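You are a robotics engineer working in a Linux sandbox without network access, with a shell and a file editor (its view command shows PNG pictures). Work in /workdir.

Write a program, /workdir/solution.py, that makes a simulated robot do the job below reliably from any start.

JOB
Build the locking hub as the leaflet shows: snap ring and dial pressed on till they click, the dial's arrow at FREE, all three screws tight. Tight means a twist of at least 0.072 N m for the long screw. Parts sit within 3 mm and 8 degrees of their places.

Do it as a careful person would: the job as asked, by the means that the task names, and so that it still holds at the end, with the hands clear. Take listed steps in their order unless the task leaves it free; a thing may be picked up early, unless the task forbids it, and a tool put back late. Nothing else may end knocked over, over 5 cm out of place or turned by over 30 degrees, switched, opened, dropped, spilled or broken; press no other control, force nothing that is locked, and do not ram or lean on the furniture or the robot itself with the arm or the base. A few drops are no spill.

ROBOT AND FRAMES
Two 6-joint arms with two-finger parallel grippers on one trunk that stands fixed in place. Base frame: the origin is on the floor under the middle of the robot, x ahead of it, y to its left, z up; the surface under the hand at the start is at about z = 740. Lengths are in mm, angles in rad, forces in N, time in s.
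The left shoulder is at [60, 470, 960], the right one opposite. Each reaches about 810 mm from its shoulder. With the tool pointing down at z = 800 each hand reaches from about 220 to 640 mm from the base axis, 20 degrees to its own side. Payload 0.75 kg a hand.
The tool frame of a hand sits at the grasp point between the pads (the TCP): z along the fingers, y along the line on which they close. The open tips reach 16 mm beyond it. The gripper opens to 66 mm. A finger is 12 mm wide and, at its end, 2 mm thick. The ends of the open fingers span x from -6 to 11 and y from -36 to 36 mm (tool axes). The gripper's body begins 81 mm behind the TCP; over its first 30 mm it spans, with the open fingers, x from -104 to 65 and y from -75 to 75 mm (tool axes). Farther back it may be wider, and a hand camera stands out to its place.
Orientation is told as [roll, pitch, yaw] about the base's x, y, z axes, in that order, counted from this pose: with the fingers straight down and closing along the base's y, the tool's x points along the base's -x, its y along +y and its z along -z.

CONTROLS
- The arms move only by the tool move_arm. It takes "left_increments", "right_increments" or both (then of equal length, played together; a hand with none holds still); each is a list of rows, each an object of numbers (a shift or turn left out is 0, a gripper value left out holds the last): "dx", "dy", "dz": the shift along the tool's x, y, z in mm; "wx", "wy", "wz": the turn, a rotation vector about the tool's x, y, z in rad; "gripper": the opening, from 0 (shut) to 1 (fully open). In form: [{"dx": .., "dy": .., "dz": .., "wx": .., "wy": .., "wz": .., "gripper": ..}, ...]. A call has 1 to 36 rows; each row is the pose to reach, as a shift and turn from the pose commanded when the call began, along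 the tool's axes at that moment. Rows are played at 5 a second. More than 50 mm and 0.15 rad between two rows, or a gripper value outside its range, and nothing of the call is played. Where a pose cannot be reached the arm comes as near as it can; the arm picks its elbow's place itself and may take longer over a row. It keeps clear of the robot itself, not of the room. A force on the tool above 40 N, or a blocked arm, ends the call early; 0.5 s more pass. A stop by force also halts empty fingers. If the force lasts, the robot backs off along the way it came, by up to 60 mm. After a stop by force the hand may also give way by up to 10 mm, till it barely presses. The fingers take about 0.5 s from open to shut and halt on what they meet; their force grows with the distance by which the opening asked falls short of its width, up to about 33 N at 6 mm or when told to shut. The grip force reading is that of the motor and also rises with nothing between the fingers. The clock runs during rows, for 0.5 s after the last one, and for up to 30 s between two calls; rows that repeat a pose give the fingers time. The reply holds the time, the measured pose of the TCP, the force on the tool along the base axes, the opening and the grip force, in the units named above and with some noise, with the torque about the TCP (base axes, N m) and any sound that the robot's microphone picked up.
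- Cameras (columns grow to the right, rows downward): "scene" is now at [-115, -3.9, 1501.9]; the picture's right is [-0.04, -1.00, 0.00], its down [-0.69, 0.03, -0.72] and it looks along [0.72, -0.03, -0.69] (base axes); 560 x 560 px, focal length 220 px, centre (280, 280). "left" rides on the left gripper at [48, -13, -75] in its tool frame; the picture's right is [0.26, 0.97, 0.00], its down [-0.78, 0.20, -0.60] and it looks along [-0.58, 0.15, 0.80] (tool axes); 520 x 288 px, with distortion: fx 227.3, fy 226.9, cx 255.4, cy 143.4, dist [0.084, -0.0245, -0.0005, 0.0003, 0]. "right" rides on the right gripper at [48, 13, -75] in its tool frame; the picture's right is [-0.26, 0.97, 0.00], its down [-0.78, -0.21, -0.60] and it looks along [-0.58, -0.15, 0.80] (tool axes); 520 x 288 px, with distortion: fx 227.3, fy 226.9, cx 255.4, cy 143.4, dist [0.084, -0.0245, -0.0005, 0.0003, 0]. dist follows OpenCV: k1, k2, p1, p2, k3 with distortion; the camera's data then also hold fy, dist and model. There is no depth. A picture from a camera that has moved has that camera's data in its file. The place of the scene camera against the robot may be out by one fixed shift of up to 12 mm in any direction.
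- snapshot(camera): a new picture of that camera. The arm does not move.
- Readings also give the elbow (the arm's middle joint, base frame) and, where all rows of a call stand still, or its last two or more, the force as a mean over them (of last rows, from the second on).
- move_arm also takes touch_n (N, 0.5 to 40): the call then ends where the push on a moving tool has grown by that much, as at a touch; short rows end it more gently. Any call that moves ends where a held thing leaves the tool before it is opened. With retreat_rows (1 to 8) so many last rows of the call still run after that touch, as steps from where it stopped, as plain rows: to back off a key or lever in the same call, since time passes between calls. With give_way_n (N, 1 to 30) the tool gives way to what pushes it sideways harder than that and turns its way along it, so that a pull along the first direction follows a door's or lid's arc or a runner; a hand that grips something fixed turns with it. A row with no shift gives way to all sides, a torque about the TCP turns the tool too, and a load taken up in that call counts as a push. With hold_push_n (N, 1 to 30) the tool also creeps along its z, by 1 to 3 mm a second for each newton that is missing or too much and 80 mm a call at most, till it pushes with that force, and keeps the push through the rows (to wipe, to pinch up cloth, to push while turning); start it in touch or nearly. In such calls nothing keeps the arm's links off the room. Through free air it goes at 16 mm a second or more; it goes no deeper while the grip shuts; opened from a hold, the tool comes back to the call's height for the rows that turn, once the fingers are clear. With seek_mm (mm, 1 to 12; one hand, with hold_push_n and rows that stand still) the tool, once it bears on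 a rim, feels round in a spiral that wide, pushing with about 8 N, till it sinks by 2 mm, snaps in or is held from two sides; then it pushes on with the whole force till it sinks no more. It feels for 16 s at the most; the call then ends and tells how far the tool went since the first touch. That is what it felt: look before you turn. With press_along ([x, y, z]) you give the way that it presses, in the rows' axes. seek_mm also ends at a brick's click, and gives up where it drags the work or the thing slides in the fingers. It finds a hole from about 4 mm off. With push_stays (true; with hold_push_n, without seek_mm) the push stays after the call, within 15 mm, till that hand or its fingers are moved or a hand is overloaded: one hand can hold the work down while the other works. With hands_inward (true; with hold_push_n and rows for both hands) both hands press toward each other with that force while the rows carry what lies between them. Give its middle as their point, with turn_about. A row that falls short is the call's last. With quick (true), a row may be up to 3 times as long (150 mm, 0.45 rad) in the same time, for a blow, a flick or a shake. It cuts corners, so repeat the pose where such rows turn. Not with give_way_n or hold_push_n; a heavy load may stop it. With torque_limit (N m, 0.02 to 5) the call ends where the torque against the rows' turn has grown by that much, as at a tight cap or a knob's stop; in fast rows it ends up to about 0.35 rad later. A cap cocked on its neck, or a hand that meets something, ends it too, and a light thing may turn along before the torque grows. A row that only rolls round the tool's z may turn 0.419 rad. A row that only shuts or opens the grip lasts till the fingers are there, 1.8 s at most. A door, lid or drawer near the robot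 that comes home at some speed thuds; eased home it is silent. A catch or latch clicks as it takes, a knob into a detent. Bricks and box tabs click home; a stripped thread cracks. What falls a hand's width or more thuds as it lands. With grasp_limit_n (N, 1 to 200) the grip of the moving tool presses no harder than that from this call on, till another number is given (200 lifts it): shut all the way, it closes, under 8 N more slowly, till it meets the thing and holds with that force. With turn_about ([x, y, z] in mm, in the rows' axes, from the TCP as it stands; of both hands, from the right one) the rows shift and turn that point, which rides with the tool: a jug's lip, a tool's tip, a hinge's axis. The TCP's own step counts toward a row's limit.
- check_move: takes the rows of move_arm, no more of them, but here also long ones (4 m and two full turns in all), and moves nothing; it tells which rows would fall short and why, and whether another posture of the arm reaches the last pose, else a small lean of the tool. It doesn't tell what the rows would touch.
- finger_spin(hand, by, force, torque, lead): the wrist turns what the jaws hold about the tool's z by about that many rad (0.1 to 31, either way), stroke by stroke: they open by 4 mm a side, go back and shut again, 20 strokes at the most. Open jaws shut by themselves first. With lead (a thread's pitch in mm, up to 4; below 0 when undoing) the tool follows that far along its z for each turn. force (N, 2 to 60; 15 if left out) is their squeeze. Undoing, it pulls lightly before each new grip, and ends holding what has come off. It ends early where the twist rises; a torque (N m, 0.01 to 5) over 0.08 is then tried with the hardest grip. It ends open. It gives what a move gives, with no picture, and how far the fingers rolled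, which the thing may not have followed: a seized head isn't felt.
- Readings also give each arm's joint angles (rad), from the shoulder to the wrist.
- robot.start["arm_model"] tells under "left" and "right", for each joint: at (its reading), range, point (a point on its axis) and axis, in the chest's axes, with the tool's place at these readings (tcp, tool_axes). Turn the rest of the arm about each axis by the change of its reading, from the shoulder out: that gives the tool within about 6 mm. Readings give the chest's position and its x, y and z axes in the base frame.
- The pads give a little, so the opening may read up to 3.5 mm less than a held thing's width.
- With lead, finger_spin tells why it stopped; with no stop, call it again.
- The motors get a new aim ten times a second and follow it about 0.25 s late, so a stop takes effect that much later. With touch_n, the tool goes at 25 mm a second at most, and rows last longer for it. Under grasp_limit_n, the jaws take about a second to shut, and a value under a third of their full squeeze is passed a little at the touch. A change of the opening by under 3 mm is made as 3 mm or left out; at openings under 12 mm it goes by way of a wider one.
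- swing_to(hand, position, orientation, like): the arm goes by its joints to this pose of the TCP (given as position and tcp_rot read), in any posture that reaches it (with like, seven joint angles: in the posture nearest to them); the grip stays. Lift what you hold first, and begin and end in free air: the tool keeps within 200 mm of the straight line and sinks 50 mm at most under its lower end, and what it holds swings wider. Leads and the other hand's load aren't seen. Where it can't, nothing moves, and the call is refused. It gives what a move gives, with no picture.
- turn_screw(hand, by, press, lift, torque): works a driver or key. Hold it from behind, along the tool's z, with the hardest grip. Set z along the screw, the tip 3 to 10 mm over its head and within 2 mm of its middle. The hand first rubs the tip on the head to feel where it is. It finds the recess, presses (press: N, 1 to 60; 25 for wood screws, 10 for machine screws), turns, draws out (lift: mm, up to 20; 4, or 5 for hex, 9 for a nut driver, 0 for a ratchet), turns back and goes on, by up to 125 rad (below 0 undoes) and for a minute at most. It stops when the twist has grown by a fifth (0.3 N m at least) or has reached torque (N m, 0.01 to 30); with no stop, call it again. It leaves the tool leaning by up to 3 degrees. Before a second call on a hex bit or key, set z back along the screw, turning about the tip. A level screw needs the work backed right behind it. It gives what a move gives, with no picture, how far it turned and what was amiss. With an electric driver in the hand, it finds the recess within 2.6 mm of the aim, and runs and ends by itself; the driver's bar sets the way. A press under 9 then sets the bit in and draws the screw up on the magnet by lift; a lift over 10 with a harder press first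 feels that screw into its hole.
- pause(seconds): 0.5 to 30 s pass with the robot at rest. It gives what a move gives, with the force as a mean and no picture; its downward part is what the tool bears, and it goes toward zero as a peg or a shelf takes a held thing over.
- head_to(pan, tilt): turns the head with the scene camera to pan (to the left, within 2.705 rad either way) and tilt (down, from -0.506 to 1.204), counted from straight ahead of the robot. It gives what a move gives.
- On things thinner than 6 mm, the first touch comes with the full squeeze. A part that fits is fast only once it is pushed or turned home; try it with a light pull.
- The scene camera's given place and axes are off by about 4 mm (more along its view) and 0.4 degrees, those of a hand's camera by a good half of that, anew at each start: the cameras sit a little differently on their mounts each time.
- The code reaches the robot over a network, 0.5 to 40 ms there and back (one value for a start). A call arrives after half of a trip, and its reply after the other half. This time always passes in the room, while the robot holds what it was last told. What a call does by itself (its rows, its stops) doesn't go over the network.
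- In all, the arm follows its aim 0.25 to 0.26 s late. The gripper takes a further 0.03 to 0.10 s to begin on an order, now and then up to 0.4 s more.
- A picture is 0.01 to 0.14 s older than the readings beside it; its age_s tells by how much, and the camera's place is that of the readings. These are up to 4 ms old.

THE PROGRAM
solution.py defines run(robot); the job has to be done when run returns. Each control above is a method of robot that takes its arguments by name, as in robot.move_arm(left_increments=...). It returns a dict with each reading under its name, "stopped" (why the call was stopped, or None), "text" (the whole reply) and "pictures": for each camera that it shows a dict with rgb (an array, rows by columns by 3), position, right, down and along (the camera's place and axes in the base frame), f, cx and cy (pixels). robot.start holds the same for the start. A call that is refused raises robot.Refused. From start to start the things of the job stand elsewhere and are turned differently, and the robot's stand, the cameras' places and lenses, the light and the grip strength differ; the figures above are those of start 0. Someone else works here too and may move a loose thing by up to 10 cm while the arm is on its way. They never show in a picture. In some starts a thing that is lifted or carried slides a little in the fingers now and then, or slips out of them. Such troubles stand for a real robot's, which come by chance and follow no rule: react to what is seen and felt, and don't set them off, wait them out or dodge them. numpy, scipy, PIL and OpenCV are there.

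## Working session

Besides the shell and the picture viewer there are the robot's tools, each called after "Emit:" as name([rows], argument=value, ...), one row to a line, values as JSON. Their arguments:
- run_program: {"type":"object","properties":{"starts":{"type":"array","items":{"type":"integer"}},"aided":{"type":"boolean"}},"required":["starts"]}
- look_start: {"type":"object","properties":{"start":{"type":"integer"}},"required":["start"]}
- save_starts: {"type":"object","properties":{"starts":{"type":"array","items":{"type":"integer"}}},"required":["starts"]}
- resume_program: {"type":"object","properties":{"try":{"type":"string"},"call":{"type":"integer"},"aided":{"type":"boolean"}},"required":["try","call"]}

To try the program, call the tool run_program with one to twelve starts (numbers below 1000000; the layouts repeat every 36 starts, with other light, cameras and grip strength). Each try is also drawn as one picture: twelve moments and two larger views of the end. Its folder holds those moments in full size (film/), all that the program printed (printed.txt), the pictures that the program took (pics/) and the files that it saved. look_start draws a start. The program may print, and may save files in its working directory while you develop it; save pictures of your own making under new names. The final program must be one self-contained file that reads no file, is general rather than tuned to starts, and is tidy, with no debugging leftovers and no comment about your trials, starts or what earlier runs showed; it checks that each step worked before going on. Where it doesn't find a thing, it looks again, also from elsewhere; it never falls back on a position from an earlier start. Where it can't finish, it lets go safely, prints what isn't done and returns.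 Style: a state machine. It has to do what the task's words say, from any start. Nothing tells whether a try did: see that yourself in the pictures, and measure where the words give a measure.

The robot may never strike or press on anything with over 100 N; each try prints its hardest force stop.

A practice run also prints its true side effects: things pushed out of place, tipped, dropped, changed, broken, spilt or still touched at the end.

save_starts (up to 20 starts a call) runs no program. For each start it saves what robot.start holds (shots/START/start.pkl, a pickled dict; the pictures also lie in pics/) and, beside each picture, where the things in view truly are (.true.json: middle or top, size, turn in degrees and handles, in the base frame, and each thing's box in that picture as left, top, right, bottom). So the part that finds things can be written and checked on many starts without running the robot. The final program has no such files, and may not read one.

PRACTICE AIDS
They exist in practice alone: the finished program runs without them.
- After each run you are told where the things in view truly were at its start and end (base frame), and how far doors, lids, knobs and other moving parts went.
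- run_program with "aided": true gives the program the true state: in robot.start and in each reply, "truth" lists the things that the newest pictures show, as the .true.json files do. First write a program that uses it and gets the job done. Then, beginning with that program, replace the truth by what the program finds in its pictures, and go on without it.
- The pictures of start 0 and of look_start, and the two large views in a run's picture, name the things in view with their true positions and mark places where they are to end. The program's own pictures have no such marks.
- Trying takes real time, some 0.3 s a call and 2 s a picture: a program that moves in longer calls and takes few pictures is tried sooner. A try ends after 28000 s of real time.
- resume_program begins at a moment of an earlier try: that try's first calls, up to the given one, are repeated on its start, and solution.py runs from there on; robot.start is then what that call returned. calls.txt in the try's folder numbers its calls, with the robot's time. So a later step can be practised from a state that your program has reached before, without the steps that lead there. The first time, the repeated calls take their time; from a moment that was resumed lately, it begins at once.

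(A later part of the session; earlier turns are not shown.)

Emit:
run_program(starts=[163,155,150,153,145,162,144,146,147,148,149,161], aided=true)

```text
start 163: the program ran to its end; ended at 2214 s after 1265 calls; force stops 0; side effects: none; picture: runs/061_start163/film.png
truly, at the start (base frame, mm): dowel pin middle [534.0, 39.0, 753.0], turned 4.0 degrees; dowel pin middle [311.0, 83.0, 753.0], turned 131.0 degrees; bronze thrust washer middle [362.0, 229.0, 766.0], turned -91.0 degrees; drive gear middle [359.0, -102.0, 750.0], turned -149.0 degrees; return spring middle [433.0, 364.0, 753.0], turned 98.0 degrees; hub body middle [484.0, -193.0, 757.0], turned -174.0 degrees; clutch ring middle [290.0, -272.0, 747.0], turned -56.0 degrees; nylon cam middle [345.0, -493.0, 753.0], turned -17.0 degrees; hub cover middle [313.0, -5.0, 750.0], turned 90.0 degrees; snap ring middle [355.0, 159.0, 767.0], turned -91.0 degrees; long screw middle [542.0, 199.0, 784.0], turned -85.0 degrees; long screw middle [545.0, 159.0, 784.0], turned -85.0 degrees; long screw middle [549.0, 119.0, 784.0], turned -85.0 degrees; hub dial middle [466.0, -343.0, 752.0], turned -55.0 degrees; stubby screwdriver middle [580.0, -331.0, 794.0], turned -63.0 degrees; screwdriver holder middle [576.0, -329.0, 760.0], turned -56.0 degrees
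truly, at the end (base frame, mm): hub body middle [445.0, -15.0, 787.0], turned -90.0 degrees; hub cover middle [444.0, -16.0, 814.0], turned -90.0 degrees; long screw middle [421.0, -44.0, 796.0], turned -101.0 degrees; long screw middle [483.0, -15.0, 796.0], turned -85.0 degrees; long screw middle [421.0, 14.0, 796.0], turned -112.0 degrees; hub dial middle [444.0, -16.0, 837.0], turned -88.0 degrees; gear board middle [397.0, 218.0, 753.0], turned -91.0 degrees; stubby screwdriver middle [579.0, -331.0, 794.0], turned -73.0 degrees; screwdriver holder middle [576.0, -329.0, 760.0], turned -56.0 degrees; long screw holder middle [542.0, 161.0, 766.0], turned -84.0 degrees
fitted 14 troubles 1

start 155: the program ran to its end; ended at 2480 s after 1559 calls; force stops 0; side effects: none; picture: runs/061_start155/film.png
truly, at the start (base frame, mm): dowel pin middle [392.0, 68.0, 753.0], turned -169.0 degrees; dowel pin middle [358.0, 187.0, 753.0], turned 59.0 degrees; bronze thrust washer middle [377.0, 340.0, 766.0], turned -65.0 degrees; drive gear middle [422.0, 158.0, 754.0], turned -118.0 degrees; return spring middle [623.0, 53.0, 753.0], turned -135.0 degrees; hub body middle [396.0, -40.0, 757.0], turned 21.0 degrees; clutch ring middle [391.0, -192.0, 747.0], turned -42.0 degrees; nylon cam middle [355.0, -328.0, 753.0], turned 0.0 degrees; hub cover middle [519.0, -357.0, 750.0], turned -5.0 degrees; snap ring middle [402.0, 275.0, 767.0], turned -65.0 degrees; long screw middle [610.0, 281.0, 784.0], turned -94.0 degrees; long screw middle [607.0, 241.0, 784.0], turned -94.0 degrees; long screw middle [604.0, 201.0, 784.0], turned -94.0 degrees; hub dial middle [551.0, -72.0, 752.0], turned -125.0 degrees; gear board middle [413.0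, 346.0, 753.0], turned -65.0 degrees; long screw holder middle [607.0, 241.0, 766.0], turned -94.0 degrees
truly, at the end (base frame, mm): hub body middle [495.0, 85.0, 787.0], turned -91.0 degrees; hub cover middle [495.0, 84.0, 814.0], turned -90.0 degrees; long screw middle [471.0, 114.0, 796.0], turned -109.0 degrees; long screw middle [471.0, 56.0, 796.0], turned -150.0 degrees; long screw middle [532.0, 85.0, 796.0], turned -120.0 degrees; hub dial middle [495.0, 84.0, 837.0], turned -88.0 degrees; gear board middle [413.0, 346.0, 753.0], turned -65.0 degrees; long screw holder middle [606.0, 242.0, 766.0], turned -94.0 degrees; stubby screwdriver middle [627.0, -193.0, 794.0], turned -92.0 degrees; screwdriver holder middle [625.0, -190.0, 760.0], turned -77.0 degrees
fitted 14 troubles 3

start 150: the program ran to its end; ended at 2461 s after 1510 calls; force stops 0; side effects: none; picture: runs/061_start150/film.png
truly, at the start (base frame, mm): dowel pin middle [571.0, 341.0, 753.0], turned 38.0 degrees; dowel pin middle [428.0, 141.0, 753.0], turned 19.0 degrees; bronze thrust washer middle [412.0, 257.0, 766.0], turned -77.0 degrees; drive gear middle [389.0, 34.0, 750.0], turned -21.0 degrees; return spring middle [470.0, 33.0, 758.0], turned 87.0 degrees; hub body middle [467.0, -82.0, 757.0], turned -79.0 degrees; clutch ring middle [405.0, -249.0, 747.0], turned 48.0 degrees; nylon cam middle [513.0, -414.0, 753.0], turned -52.0 degrees; hub cover middle [609.0, -81.0, 750.0], turned -101.0 degrees; snap ring middle [423.0, 187.0, 767.0], turned -77.0 degrees; long screw middle [614.0, 274.0, 784.0], turned -101.0 degrees; long screw middle [606.0, 235.0, 784.0], turned -101.0 degrees; long screw middle [598.0, 196.0, 784.0], turned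 -101.0 degrees; hub dial middle [589.0, -191.0, 752.0], turned -97.0 degrees; gear board middle [448.0, 255.0, 753.0], turned -77.0 degrees; stubby screwdriver middle [600.0, -280.0, 794.0], turned -57.0 degrees
truly, at the end (base frame, mm): hub body middle [545.0, 35.0, 787.0], turned -89.0 degrees; hub cover middle [545.0, 35.0, 814.0], turned -89.0 degrees; long screw middle [521.0, 6.0, 796.0], turned -128.0 degrees; long screw middle [582.0, 35.0, 796.0], turned -129.0 degrees; hub dial middle [545.0, 35.0, 837.0], turned -92.0 degrees; gear board middle [448.0, 255.0, 753.0], turned -77.0 degrees; stubby screwdriver middle [600.0, -278.0, 794.0], turned -59.0 degrees; screwdriver holder middle [597.0, -277.0, 760.0], turned -50.0 degrees; long screw holder middle [604.0, 235.0, 766.0], turned -102.0 degrees
fitted 14 troubles 0

start 153: the program ran to its end; ended at 2564 s after 1620 calls; force stops 3, the hardest at 40 N; side effects: none; picture: runs/061_start153/film.png
truly, at the start (base frame, mm): dowel pin middle [529.0, 403.0, 753.0], turned 177.0 degrees; dowel pin middle [682.0, 215.0, 753.0], turned 69.0 degrees; bronze thrust washer middle [436.0, 285.0, 766.0], turned -92.0 degrees; drive gear middle [412.0, 28.0, 750.0], turned -52.0 degrees; return spring middle [472.0, 133.0, 753.0], turned 32.0 degrees; hub body middle [451.0, -184.0, 757.0], turned -75.0 degrees; clutch ring middle [405.0, -306.0, 747.0], turned 58.0 degrees; nylon cam middle [590.0, -383.0, 753.0], turned 74.0 degrees; hub cover middle [661.0, -126.0, 750.0], turned 86.0 degrees; snap ring middle [429.0, 216.0, 767.0], turned -92.0 degrees; long screw middle [597.0, 320.0, 784.0], turned -85.0 degrees; long screw middle [601.0, 280.0, 784.0], turned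 -85.0 degrees; long screw middle [604.0, 240.0, 784.0], turned -85.0 degrees; hub dial middle [519.0, -293.0, 752.0], turned -135.0 degrees; gear board middle [470.0, 274.0, 753.0], turned -92.0 degrees; stubby screwdriver middle [639.0, -283.0, 794.0], turned -83.0 degrees
truly, at the end (base frame, mm): hub body middle [545.0, 35.0, 787.0], turned -90.0 degrees; hub cover middle [544.0, 35.0, 814.0], turned -90.0 degrees; long screw middle [521.0, 6.0, 796.0], turned -131.0 degrees; long screw middle [521.0, 64.0, 796.0], turned 169.0 degrees; long screw middle [583.0, 35.0, 796.0], turned -74.0 degrees; hub dial middle [544.0, 35.0, 837.0], turned -92.0 degrees; gear board middle [470.0, 274.0, 753.0], turned -92.0 degrees; stubby screwdriver middle [639.0, -282.0, 794.0], turned -82.0 degrees; long screw holder middle [600.0, 280.0, 766.0], turned -85.0 degrees; screwdriver holder middle [637.0, -278.0, 760.0], turned -80.0 degrees
fitted 14 troubles 6

start 145: the program ran to its end; ended at 2454 s after 1473 calls; force stops 1, the hardest at 43 N; side effects: none; picture: runs/061_start145/film.png
truly, at the start (base frame, mm): dowel pin middle [433.0, 255.0, 744.0], turned -178.0 degrees; dowel pin middle [436.0, 504.0, 753.0], turned 111.0 degrees; bronze thrust washer middle [320.0, 378.0, 766.0], turned -89.0 degrees; drive gear middle [278.0, 482.0, 756.0], turned 124.0 degrees; return spring middle [487.0, 460.0, 753.0], turned 73.0 degrees; hub body middle [346.0, 5.0, 757.0], turned -169.0 degrees; clutch ring middle [303.0, -130.0, 747.0], turned 70.0 degrees; nylon cam middle [373.0, -269.0, 753.0], turned 86.0 degrees; hub cover middle [500.0, -16.0, 750.0], turned 90.0 degrees; snap ring middle [316.0, 308.0, 767.0], turned -89.0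 degrees; hub dial middle [577.0, -116.0, 752.0], turned 77.0 degrees; gear board middle [355.0, 368.0, 753.0], turned -89.0 degrees; long screw holder middle [538.0, 214.0, 766.0], turned -94.0 degrees
truly, at the end (base frame, mm): hub body middle [445.0, 135.0, 787.0], turned -90.0 degrees; hub cover middle [444.0, 135.0, 814.0], turned -90.0 degrees; long screw middle [421.0, 164.0, 796.0], turned -128.0 degrees; long screw middle [421.0, 106.0, 796.0], turned -106.0 degrees; long screw middle [483.0, 135.0, 796.0], turned -141.0 degrees; hub dial middle [444.0, 135.0, 837.0], turned -90.0 degrees; gear board middle [355.0, 368.0, 753.0], turned -89.0 degrees; long screw holder middle [537.0, 215.0, 766.0], turned -94.0 degrees
fitted 14 troubles 0

start 162: the program ran to its end; ended at 1983 s after 1204 calls; force stops 0; side effects: none; picture: runs/061_start162/film.png
truly, at the start (base frame, mm): dowel pin middle [402.0, 245.0, 765.0], turned 125.0 degrees; dowel pin middle [345.0, 29.0, 753.0], turned 165.0 degrees; bronze thrust washer middle [356.0, 249.0, 766.0], turned -92.0 degrees; drive gear middle [291.0, 210.0, 750.0], turned 117.0 degrees; return spring middle [475.0, 74.0, 757.0], turned 106.0 degrees; hub body middle [391.0, -132.0, 757.0], turned -72.0 degrees; clutch ring middle [413.0, -277.0, 747.0], turned 83.0 degrees; nylon cam middle [341.0, -490.0, 753.0], turned 129.0 degrees; hub cover middle [539.0, -136.0, 750.0], turned 177.0 degrees; snap ring middle [348.0, 180.0, 767.0], turned -92.0 degrees; long screw middle [578.0, 201.0, 784.0], turned -89.0 degrees; hub dial middle [522.0, -268.0, 752.0], turned 168.0 degrees; gear board middle [391.0, 238.0, 753.0], turned -92.0 degrees; long screw holder middle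 [579.0, 161.0, 766.0], turned -89.0 degrees
truly, at the end (base frame, mm): hub body middle [495.0, -15.0, 787.0], turned -90.0 degrees; hub cover middle [496.0, -16.0, 814.0], turned -90.0 degrees; long screw middle [533.0, -15.0, 796.0], turned -84.0 degrees; long screw middle [471.0, 14.0, 796.0], turned 155.0 degrees; long screw middle [471.0, -44.0, 796.0], turned -92.0 degrees; hub dial middle [496.0, -16.0, 837.0], turned -87.0 degrees; gear board middle [391.0, 238.0, 753.0], turned -92.0 degrees; stubby screwdriver middle [630.0, -352.0, 794.0], turned -90.0 degrees; screwdriver holder middle [630.0, -347.0, 760.0], turned -88.0 degrees; long screw holder middle [576.0, 163.0, 766.0], turned -89.0 degrees
fitted 14 troubles 0

start 144: the program ran to its end; ended at 2569 s after 1597 calls; force stops 0; side effects: none; picture: runs/061_start144/film.png
truly, at the start (base frame, mm): dowel pin middle [466.0, 19.0, 753.0], turned -149.0 degrees; dowel pin middle [429.0, 261.0, 765.0], turned 70.0 degrees; bronze thrust washer middle [386.0, 173.0, 766.0], turned -90.0 degrees; drive gear middle [331.0, 19.0, 750.0], turned -38.0 degrees; return spring middle [363.0, 305.0, 753.0], turned -169.0 degrees; hub body middle [412.0, -253.0, 757.0], turned -100.0 degrees; clutch ring middle [359.0, -393.0, 747.0], turned 104.0 degrees; nylon cam middle [481.0, -543.0, 753.0], turned -22.0 degrees; hub cover middle [598.0, -135.0, 750.0], turned -37.0 degrees; snap ring middle [381.0, 103.0, 767.0], turned -90.0 degrees; long screw middle [627.0, 186.0, 784.0], turned -76.0 degrees; long screw middle [637.0, 147.0, 784.0], turned -76.0 degrees; long screw middle [647.0, 109.0, 784.0], turned -76.0 degrees; hub dial middle [506.0, -432.0, 752.0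], turned -170.0 degrees; gear board middle [421.0, 163.0, 753.0], turned -90.0 degrees; long screw holder middle [637.0, 147.0, 766.0], turned -76.0 degrees
truly, at the end (base frame, mm): hub body middle [495.0, -65.0, 787.0], turned -90.0 degrees; hub cover middle [496.0, -65.0, 814.0], turned -90.0 degrees; long screw middle [471.0, -36.0, 796.0], turned -101.0 degrees; long screw middle [471.0, -94.0, 796.0], turned -151.0 degrees; long screw middle [532.0, -65.0, 796.0], turned -166.0 degrees; hub dial middle [496.0, -65.0, 837.0], turned -89.0 degrees; gear board middle [421.0, 163.0, 753.0], turned -90.0 degrees; stubby screwdriver middle [605.0, -362.0, 794.0], turned -40.0 degrees; screwdriver holder middle [602.0, -360.0, 760.0], turned -57.0 degrees
fitted 14 troubles 3

start 146: the program ran to its end; ended at 860 s after 757 calls; force stops 2, the hardest at 47 N; side effects: none; picture: runs/061_start146/film.png
truly, at the start (base frame, mm): dowel pin middle [393.0, 91.0, 761.0], turned 17.0 degrees; dowel pin middle [602.0, 339.0, 753.0], turned 128.0 degrees; bronze thrust washer middle [304.0, 326.0, 766.0], turned -90.0 degrees; drive gear middle [332.0, 462.0, 750.0], turned 33.0 degrees; return spring middle [310.0, 24.0, 753.0], turned -15.0 degrees; hub body middle [314.0, 142.0, 757.0], turned 170.0 degrees; clutch ring middle [381.0, -191.0, 747.0], turned -105.0 degrees; nylon cam middle [369.0, -295.0, 753.0], turned -64.0 degrees; hub cover middle [560.0, 71.0, 750.0], turned 133.0 degrees; snap ring middle [299.0, 256.0, 767.0], turned -90.0 degrees; long screw middle [521.0, 273.0, 784.0], turned -89.0 degrees; long screw middle [522.0, 233.0, 784.0], turned -89.0 degrees; long screw middle [522.0, 193.0, 784.0],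 turned -89.0 degrees; hub dial middle [487.0, -211.0, 752.0], turned -167.0 degrees; stubby screwdriver middle [515.0, -96.0, 794.0], turned -66.0 degrees; screwdriver holder middle [512.0, -93.0, 760.0], turned -59.0 degrees
truly, at the end (base frame, mm): bronze thrust washer middle [305.0, 326.0, 766.0], turned -89.0 degrees; drive gear middle [332.0, 462.0, 750.0], turned 33.0 degrees; return spring middle [310.0, 24.0, 753.0], turned -15.0 degrees; hub body middle [314.0, 142.0, 757.0], turned 170.0 degrees; clutch ring middle [381.0, -191.0, 747.0], turned -105.0 degrees; nylon cam middle [369.0, -295.0, 753.0], turned -64.0 degrees; hub cover middle [560.0, 71.0, 750.0], turned 133.0 degrees; snap ring middle [300.0, 256.0, 767.0], turned -89.0 degrees; hub dial middle [487.0, -211.0, 752.0], turned -167.0 degrees; gear board middle [340.0, 316.0, 753.0], turned -89.0 degrees; long screw holder middle [522.0, 233.0, 766.0], turned -89.0 degrees; stubby screwdriver middle [515.0, -96.0, 794.0], turned -66.0 degrees; screwdriver holder middle [512.0, -93.0, 760.0], turned -59.0 degrees
fitted 1 troubles 12

start 147: the program ran to its end; ended at 2119 s after 1324 calls; force stops 0; side effects: none; picture: runs/061_start147/film.png
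truly, at the start (base frame, mm): dowel pin middle [574.0, 271.0, 753.0], turned 44.0 degrees; bronze thrust washer middle [405.0, 168.0, 766.0], turned -84.0 degrees; drive gear middle [452.0, 366.0, 750.0], turned -138.0 degrees; return spring middle [330.0, -8.0, 753.0], turned 2.0 degrees; hub body middle [341.0, -113.0, 757.0], turned 13.0 degrees; clutch ring middle [423.0, -403.0, 747.0], turned -84.0 degrees; nylon cam middle [466.0, -228.0, 753.0], turned -14.0 degrees; hub cover middle [589.0, -146.0, 750.0], turned -107.0 degrees; snap ring middle [407.0, 98.0, 767.0], turned -84.0 degrees; long screw middle [632.0, 231.0, 784.0], turned -84.0 degrees; long screw middle [637.0, 191.0, 784.0], turned -84.0 degrees; long screw middle [641.0, 152.0, 784.0], turned -84.0 degrees; hub dial middle [651.0, -344.0, 752.0], turned 173.0 degrees; gear board middle [441.0, 162.0, 753.0], turned -84.0 degrees; stubby screwdriver middle [598.0, -251.0, 794.0], turned -99.0 degrees; screwdriver holder middle [597.0, -246.0, 760.0], turned -93.0 degrees
truly, at the end (base frame, mm): hub body middle [495.0, -15.0, 787.0], turned -90.0 degrees; hub cover middle [495.0, -16.0, 814.0], turned -90.0 degrees; long screw middle [533.0, -15.0, 796.0], turned 166.0 degrees; long screw middle [471.0, -44.0, 796.0], turned -138.0 degrees; long screw middle [471.0, 14.0, 796.0], turned -103.0 degrees; hub dial middle [495.0, -16.0, 837.0], turned -89.0 degrees; gear board middle [441.0, 162.0, 753.0], turned -84.0 degrees; stubby screwdriver middle [598.0, -251.0, 794.0], turned -109.0 degrees; screwdriver holder middle [597.0, -246.0, 760.0], turned -93.0 degrees
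fitted 14 troubles 2

start 148: the program ran to its end; ended at 1406 s after 1127 calls; force stops 0; side effects: none; picture: runs/061_start148/film.png
truly, at the start (base frame, mm): dowel pin middle [522.0, 221.0, 753.0], turned -13.0 degrees; bronze thrust washer middle [407.0, 183.0, 766.0], turned -90.0 degrees; drive gear middle [316.0, 332.0, 750.0], turned 74.0 degrees; return spring middle [387.0, -7.0, 753.0], turned -116.0 degrees; hub body middle [608.0, -170.0, 757.0], turned 66.0 degrees; clutch ring middle [358.0, -200.0, 747.0], turned 105.0 degrees; nylon cam middle [444.0, -437.0, 753.0], turned 44.0 degrees; hub cover middle [623.0, 7.0, 750.0], turned -12.0 degrees; snap ring middle [401.0, 113.0, 767.0], turned -90.0 degrees; long screw middle [607.0, 235.0, 784.0], turned -86.0 degrees; long screw middle [610.0, 195.0, 784.0], turned -86.0 degrees; long screw middle [613.0, 156.0, 784.0], turned -86.0 degrees; hub dial middle [480.0, -160.0, 752.0], turned 131.0 degrees; gear board middle [442.0, 173.0, 753.0], turned -90.0 degrees; long screw holder middle [610.0, 195.0, 766.0], turned -86.0 degrees; stubby screwdriver middle [556.0, -339.0, 794.0], turned -59.0 degrees
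truly, at the end (base frame, mm): hub body middle [496.0, -15.0, 787.0], turned -90.0 degrees; clutch ring middle [495.0, -15.0, 803.0], turned -90.0 degrees; nylon cam middle [496.0, -15.0, 818.0], turned 149.0 degrees; hub cover middle [664.0, 15.0, 750.0], turned -17.0 degrees; hub dial middle [480.0, -160.0, 752.0], turned 131.0 degrees; stubby screwdriver middle [556.0, -339.0, 794.0], turned -59.0 degrees; screwdriver holder middle [552.0, -336.0, 760.0], turned -53.0 degrees; gear board middle [441.0, 174.0, 753.0], turned -90.0 degrees; long screw holder middle [596.0, 161.0, 766.0], turned -58.0 degrees
fitted 9 troubles 8

start 149: the program ran to its end; ended at 2701 s after 1634 calls; force stops 2, the hardest at 48 N; side effects: hub driver is still touched; picture: runs/061_start149/film.png
truly, at the start (base frame, mm): dowel pin middle [387.0, 155.0, 765.0], turned 27.0 degrees; bronze thrust washer middle [389.0, 285.0, 766.0], turned -126.0 degrees; drive gear middle [387.0, -8.0, 750.0], turned 160.0 degrees; return spring middle [338.0, 67.0, 753.0], turned 167.0 degrees; hub body middle [404.0, -150.0, 757.0], turned 47.0 degrees; clutch ring middle [441.0, -342.0, 747.0], turned 169.0 degrees; nylon cam middle [471.0, -481.0, 753.0], turned -26.0 degrees; hub cover middle [621.0, -44.0, 750.0], turned -118.0 degrees; snap ring middle [344.0, 231.0, 767.0], turned -126.0 degrees; long screw middle [634.0, 206.0, 784.0], turned -97.0 degrees; long screw middle [629.0, 167.0, 784.0], turned -97.0 degrees; long screw middle [624.0, 127.0, 784.0], turned -97.0 degrees; hub dial middle [525.0, -211.0, 752.0], turned -157.0 degrees; gear board middle [412.0, 256.0, 753.0], turned -126.0 degrees; stubby screwdriver middle [616.0, -228.0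, 794.0], turned -111.0 degrees; screwdriver holder middle [615.0, -224.0, 760.0], turned -104.0 degrees
truly, at the end (base frame, mm): hub body middle [495.0, -15.0, 787.0], turned -90.0 degrees; nylon cam middle [494.0, -15.0, 818.0], turned 96.0 degrees; hub cover middle [494.0, -15.0, 814.0], turned -90.0 degrees; long screw middle [471.0, -44.0, 796.0], turned -166.0 degrees; long screw middle [533.0, -15.0, 796.0], turned 112.0 degrees; long screw middle [471.0, 14.0, 796.0], turned -131.0 degrees; hub dial middle [525.0, -211.0, 752.0], turned -157.0 degrees; stubby screwdriver middle [532.0, -21.0, 883.0], turned -90.0 degrees; long screw holder middle [629.0, 167.0, 766.0], turned -98.0 degrees; screwdriver holder middle [615.0, -224.0, 760.0], turned -104.0 degrees; gear board middle [412.0, 256.0, 753.0], turned -126.0 degrees; hub leaflet middle [829.0, -14.0, 873.0], turned -84.0 degrees
out of time
fitted 13 troubles 6

start 161: the program ran to its end; ended at 2828 s after 1718 calls; force stops 2, the hardest at 42 N; side effects: none; picture: runs/061_start161/film.png
truly, at the start (base frame, mm): dowel pin middle [275.0, 312.0, 753.0], turned 34.0 degrees; bronze thrust washer middle [365.0, 186.0, 766.0], turned -87.0 degrees; drive gear middle [375.0, 29.0, 750.0], turned -59.0 degrees; return spring middle [322.0, -128.0, 753.0], turned -138.0 degrees; hub body middle [446.0, -332.0, 757.0], turned 140.0 degrees; clutch ring middle [267.0, -260.0, 747.0], turned -75.0 degrees; nylon cam middle [331.0, -523.0, 753.0], turned 68.0 degrees; hub cover middle [572.0, -41.0, 750.0], turned -45.0 degrees; snap ring middle [364.0, 116.0, 767.0], turned -87.0 degrees; long screw middle [595.0, 175.0, 784.0], turned -85.0 degrees; long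 screw middle [598.0, 135.0, 784.0], turned -85.0 degrees; long screw middle [601.0, 95.0, 784.0], turned -85.0 degrees; hub dial middle [491.0, -189.0, 752.0], turned 104.0 degrees; stubby screwdriver middle [581.0, -252.0, 794.0], turned -64.0 degrees; screwdriver holder middle [578.0, -249.0, 760.0], turned -58.0 degrees; gear board middle [400.0, 178.0, 753.0], turned -87.0 degrees
truly, at the end (base frame, mm): hub body middle [445.0, -65.0, 787.0], turned -90.0 degrees; nylon cam middle [444.0, -66.0, 818.0], turned 65.0 degrees; hub cover middle [444.0, -65.0, 814.0], turned -90.0 degrees; long screw middle [421.0, -36.0, 796.0], turned 21.0 degrees; long screw middle [483.0, -65.0, 796.0], turned -81.0 degrees; hub dial middle [491.0, -189.0, 752.0], turned 104.0 degrees; stubby screwdriver middle [581.0, -252.0, 794.0], turned -64.0 degrees; screwdriver holder middle [578.0, -249.0, 760.0], turned -58.0 degrees; gear board middle [400.0, 178.0, 753.0], turned -87.0 degrees; long screw holder middle [597.0, 135.0, 766.0], turned -86.0 degrees; hub leaflet middle [783.0, -68.0, 873.0], turned -92.0 degrees
too many troubles
fitted 13 troubles 15
```

```bash
cd /workdir; wc -l src/*.py; cat b.sh tr.sh d.sh
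```

```text
   121 src/a_math.py
   114 src/b_kin.py
   247 src/c_arm.py
    84 src/d_camera.py
   295 src/d_fit.py
   158 src/e_shapes.py
   176 src/f_plan.py
   415 src/h_work.py
   286 src/i_survey.py
   693 src/k_job.py
  2589 total
#!/bin/bash
# dev build: ./b.sh tmp/xN.py
cd /workdir; cat src/*.py tmp/dev.py "$@" > solution.py; python3 -m py_compile solution.py && echo built
#!/bin/bash
# tr.sh run : troubles per start
for d in runs/$1_start*; do echo "## ${d##*start}: $(awk '/^== c/{c=$2} /^TROUBLE|JUDGE not|^SHOVE|^CRASH/{s=$0; sub(/TROUBLE Trouble (the )?/,"",s); sub(/ setbacks.*/,"",s); sub(/ *JUDGE not seated */,"J",s); gsub(/ +/," ",s); if(c!=l){printf "<%s> ",c; l=c}; printf "%s; ",substr(s,1,60)} /^END/{print $0}' $d/dbg.txt)"; done
#!/bin/bash
# d.sh run_start 'from-pattern' nlines [width]
awk -v p="$2" '$0~p{f=1} f{print}' runs/$1/dbg.txt | grep -v "calibrated\|  hub \|push \|poke \|approach\|stroke\| expected\|fixtures\|fall short" | cut -c1-${4:-200} | head -${3:-30}
```

```bash
cd /workdir; ./tr.sh 061 | sed 's/J\[[^]]*\];//g' | cut -c1-260
```

```text
## 144: <c0>   <c1>   <c4>  <c6> hub body has left the fingers in pick; <c9>  <c12> two views of the long screw do not agree in close_in; <c13> fingers do not get hold of the screw in run_down; <c13ttt>  END t 2569 real 7465 fitted 14 tight 3 troubles 3
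## 145: <c0>   <c1>   <c3>  <c4>  <c9>   <c13ttt>  END t 2454 real 4703 fitted 14 tight 3 troubles 0
## 146: <c0>   <c1> no hand can take the dowel pin in shove; no hand can take the dowel pin in shove; dowel pin is not where it was in close_in; SHOVE dowel pin left worth 2.83 [397.17 94.37 748. ] [405.51; dowel pin is not where it was in close_in; fingers mi
## 147: <c0>   <c1>   <c4>  <c8> two views of the nylon cam do not agree in close_in; nylon cam is not where it was in close_in; <c9>  <c13ttt>  END t 2119 real 6026 fitted 14 tight 3 troubles 2
## 148: <c0>   <c1>   <c4>  <c9> SHOVE hub cover left worth 0.48 [627.15 3.93 740.15] [632.7 ; hub cover is not where it was in close_in; SHOVE hub cover left worth 0.13 [629.45 2.69 740.28] [643.45; hub cover is not where it was in close_in; SHOVE hub cover r
## 149: <c0>   <c1>   <c4>  <c9>     hand was stopped on its way in align;  <c13> fingers do not get hold of the screw in run_down; fingers do not get hold of the screw in run_down; fingers do not get hold of the screw in run_down; fingers do not get hold of t
## 150: <c0>   <c1>   <c4>  <c9>  <c13ttt>  END t 2461 real 5851 fitted 14 tight 3 troubles 0
## 153: <c0>   <c1>   <c4>  <c9> fingers missed the hub cover in pick; hand met something on its way down in insert;  <c12> two views of the long screw do not agree in close_in; no hand can take the long screw in shove; <c13ttt> two views of the hub dial do no
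## 155: <c0>   <c1>   <c4>  <c9>   <c13ttt> hub dial does not go in in insert; hub dial does not go in in insert; hub dial does not go in in insert;  END t 2480 real 6570 fitted 14 tight 3 troubles 3
## 161: <c0>   <c1>   <c4>  <c9> hub cover is not where it was in close_in;   <c10> two views of the long screw do not agree in close_in; <c12> long screw has left the fingers in insert; <c13> fingers do not get hold of the screw in run_down; fingers do not ge
## 162: <c0>   <c1>   <c4>  <c9>  <c13ttt>  END t 1983 real 5051 fitted 14 tight 3 troubles 0
## 163: <c0>   <c1>   <c4>  <c9>  <c13> fingers do not get hold of the screw in run_down; <c13ttt>  END t 2214 real 5803 fitted 14 tight 3 troubles 1
```

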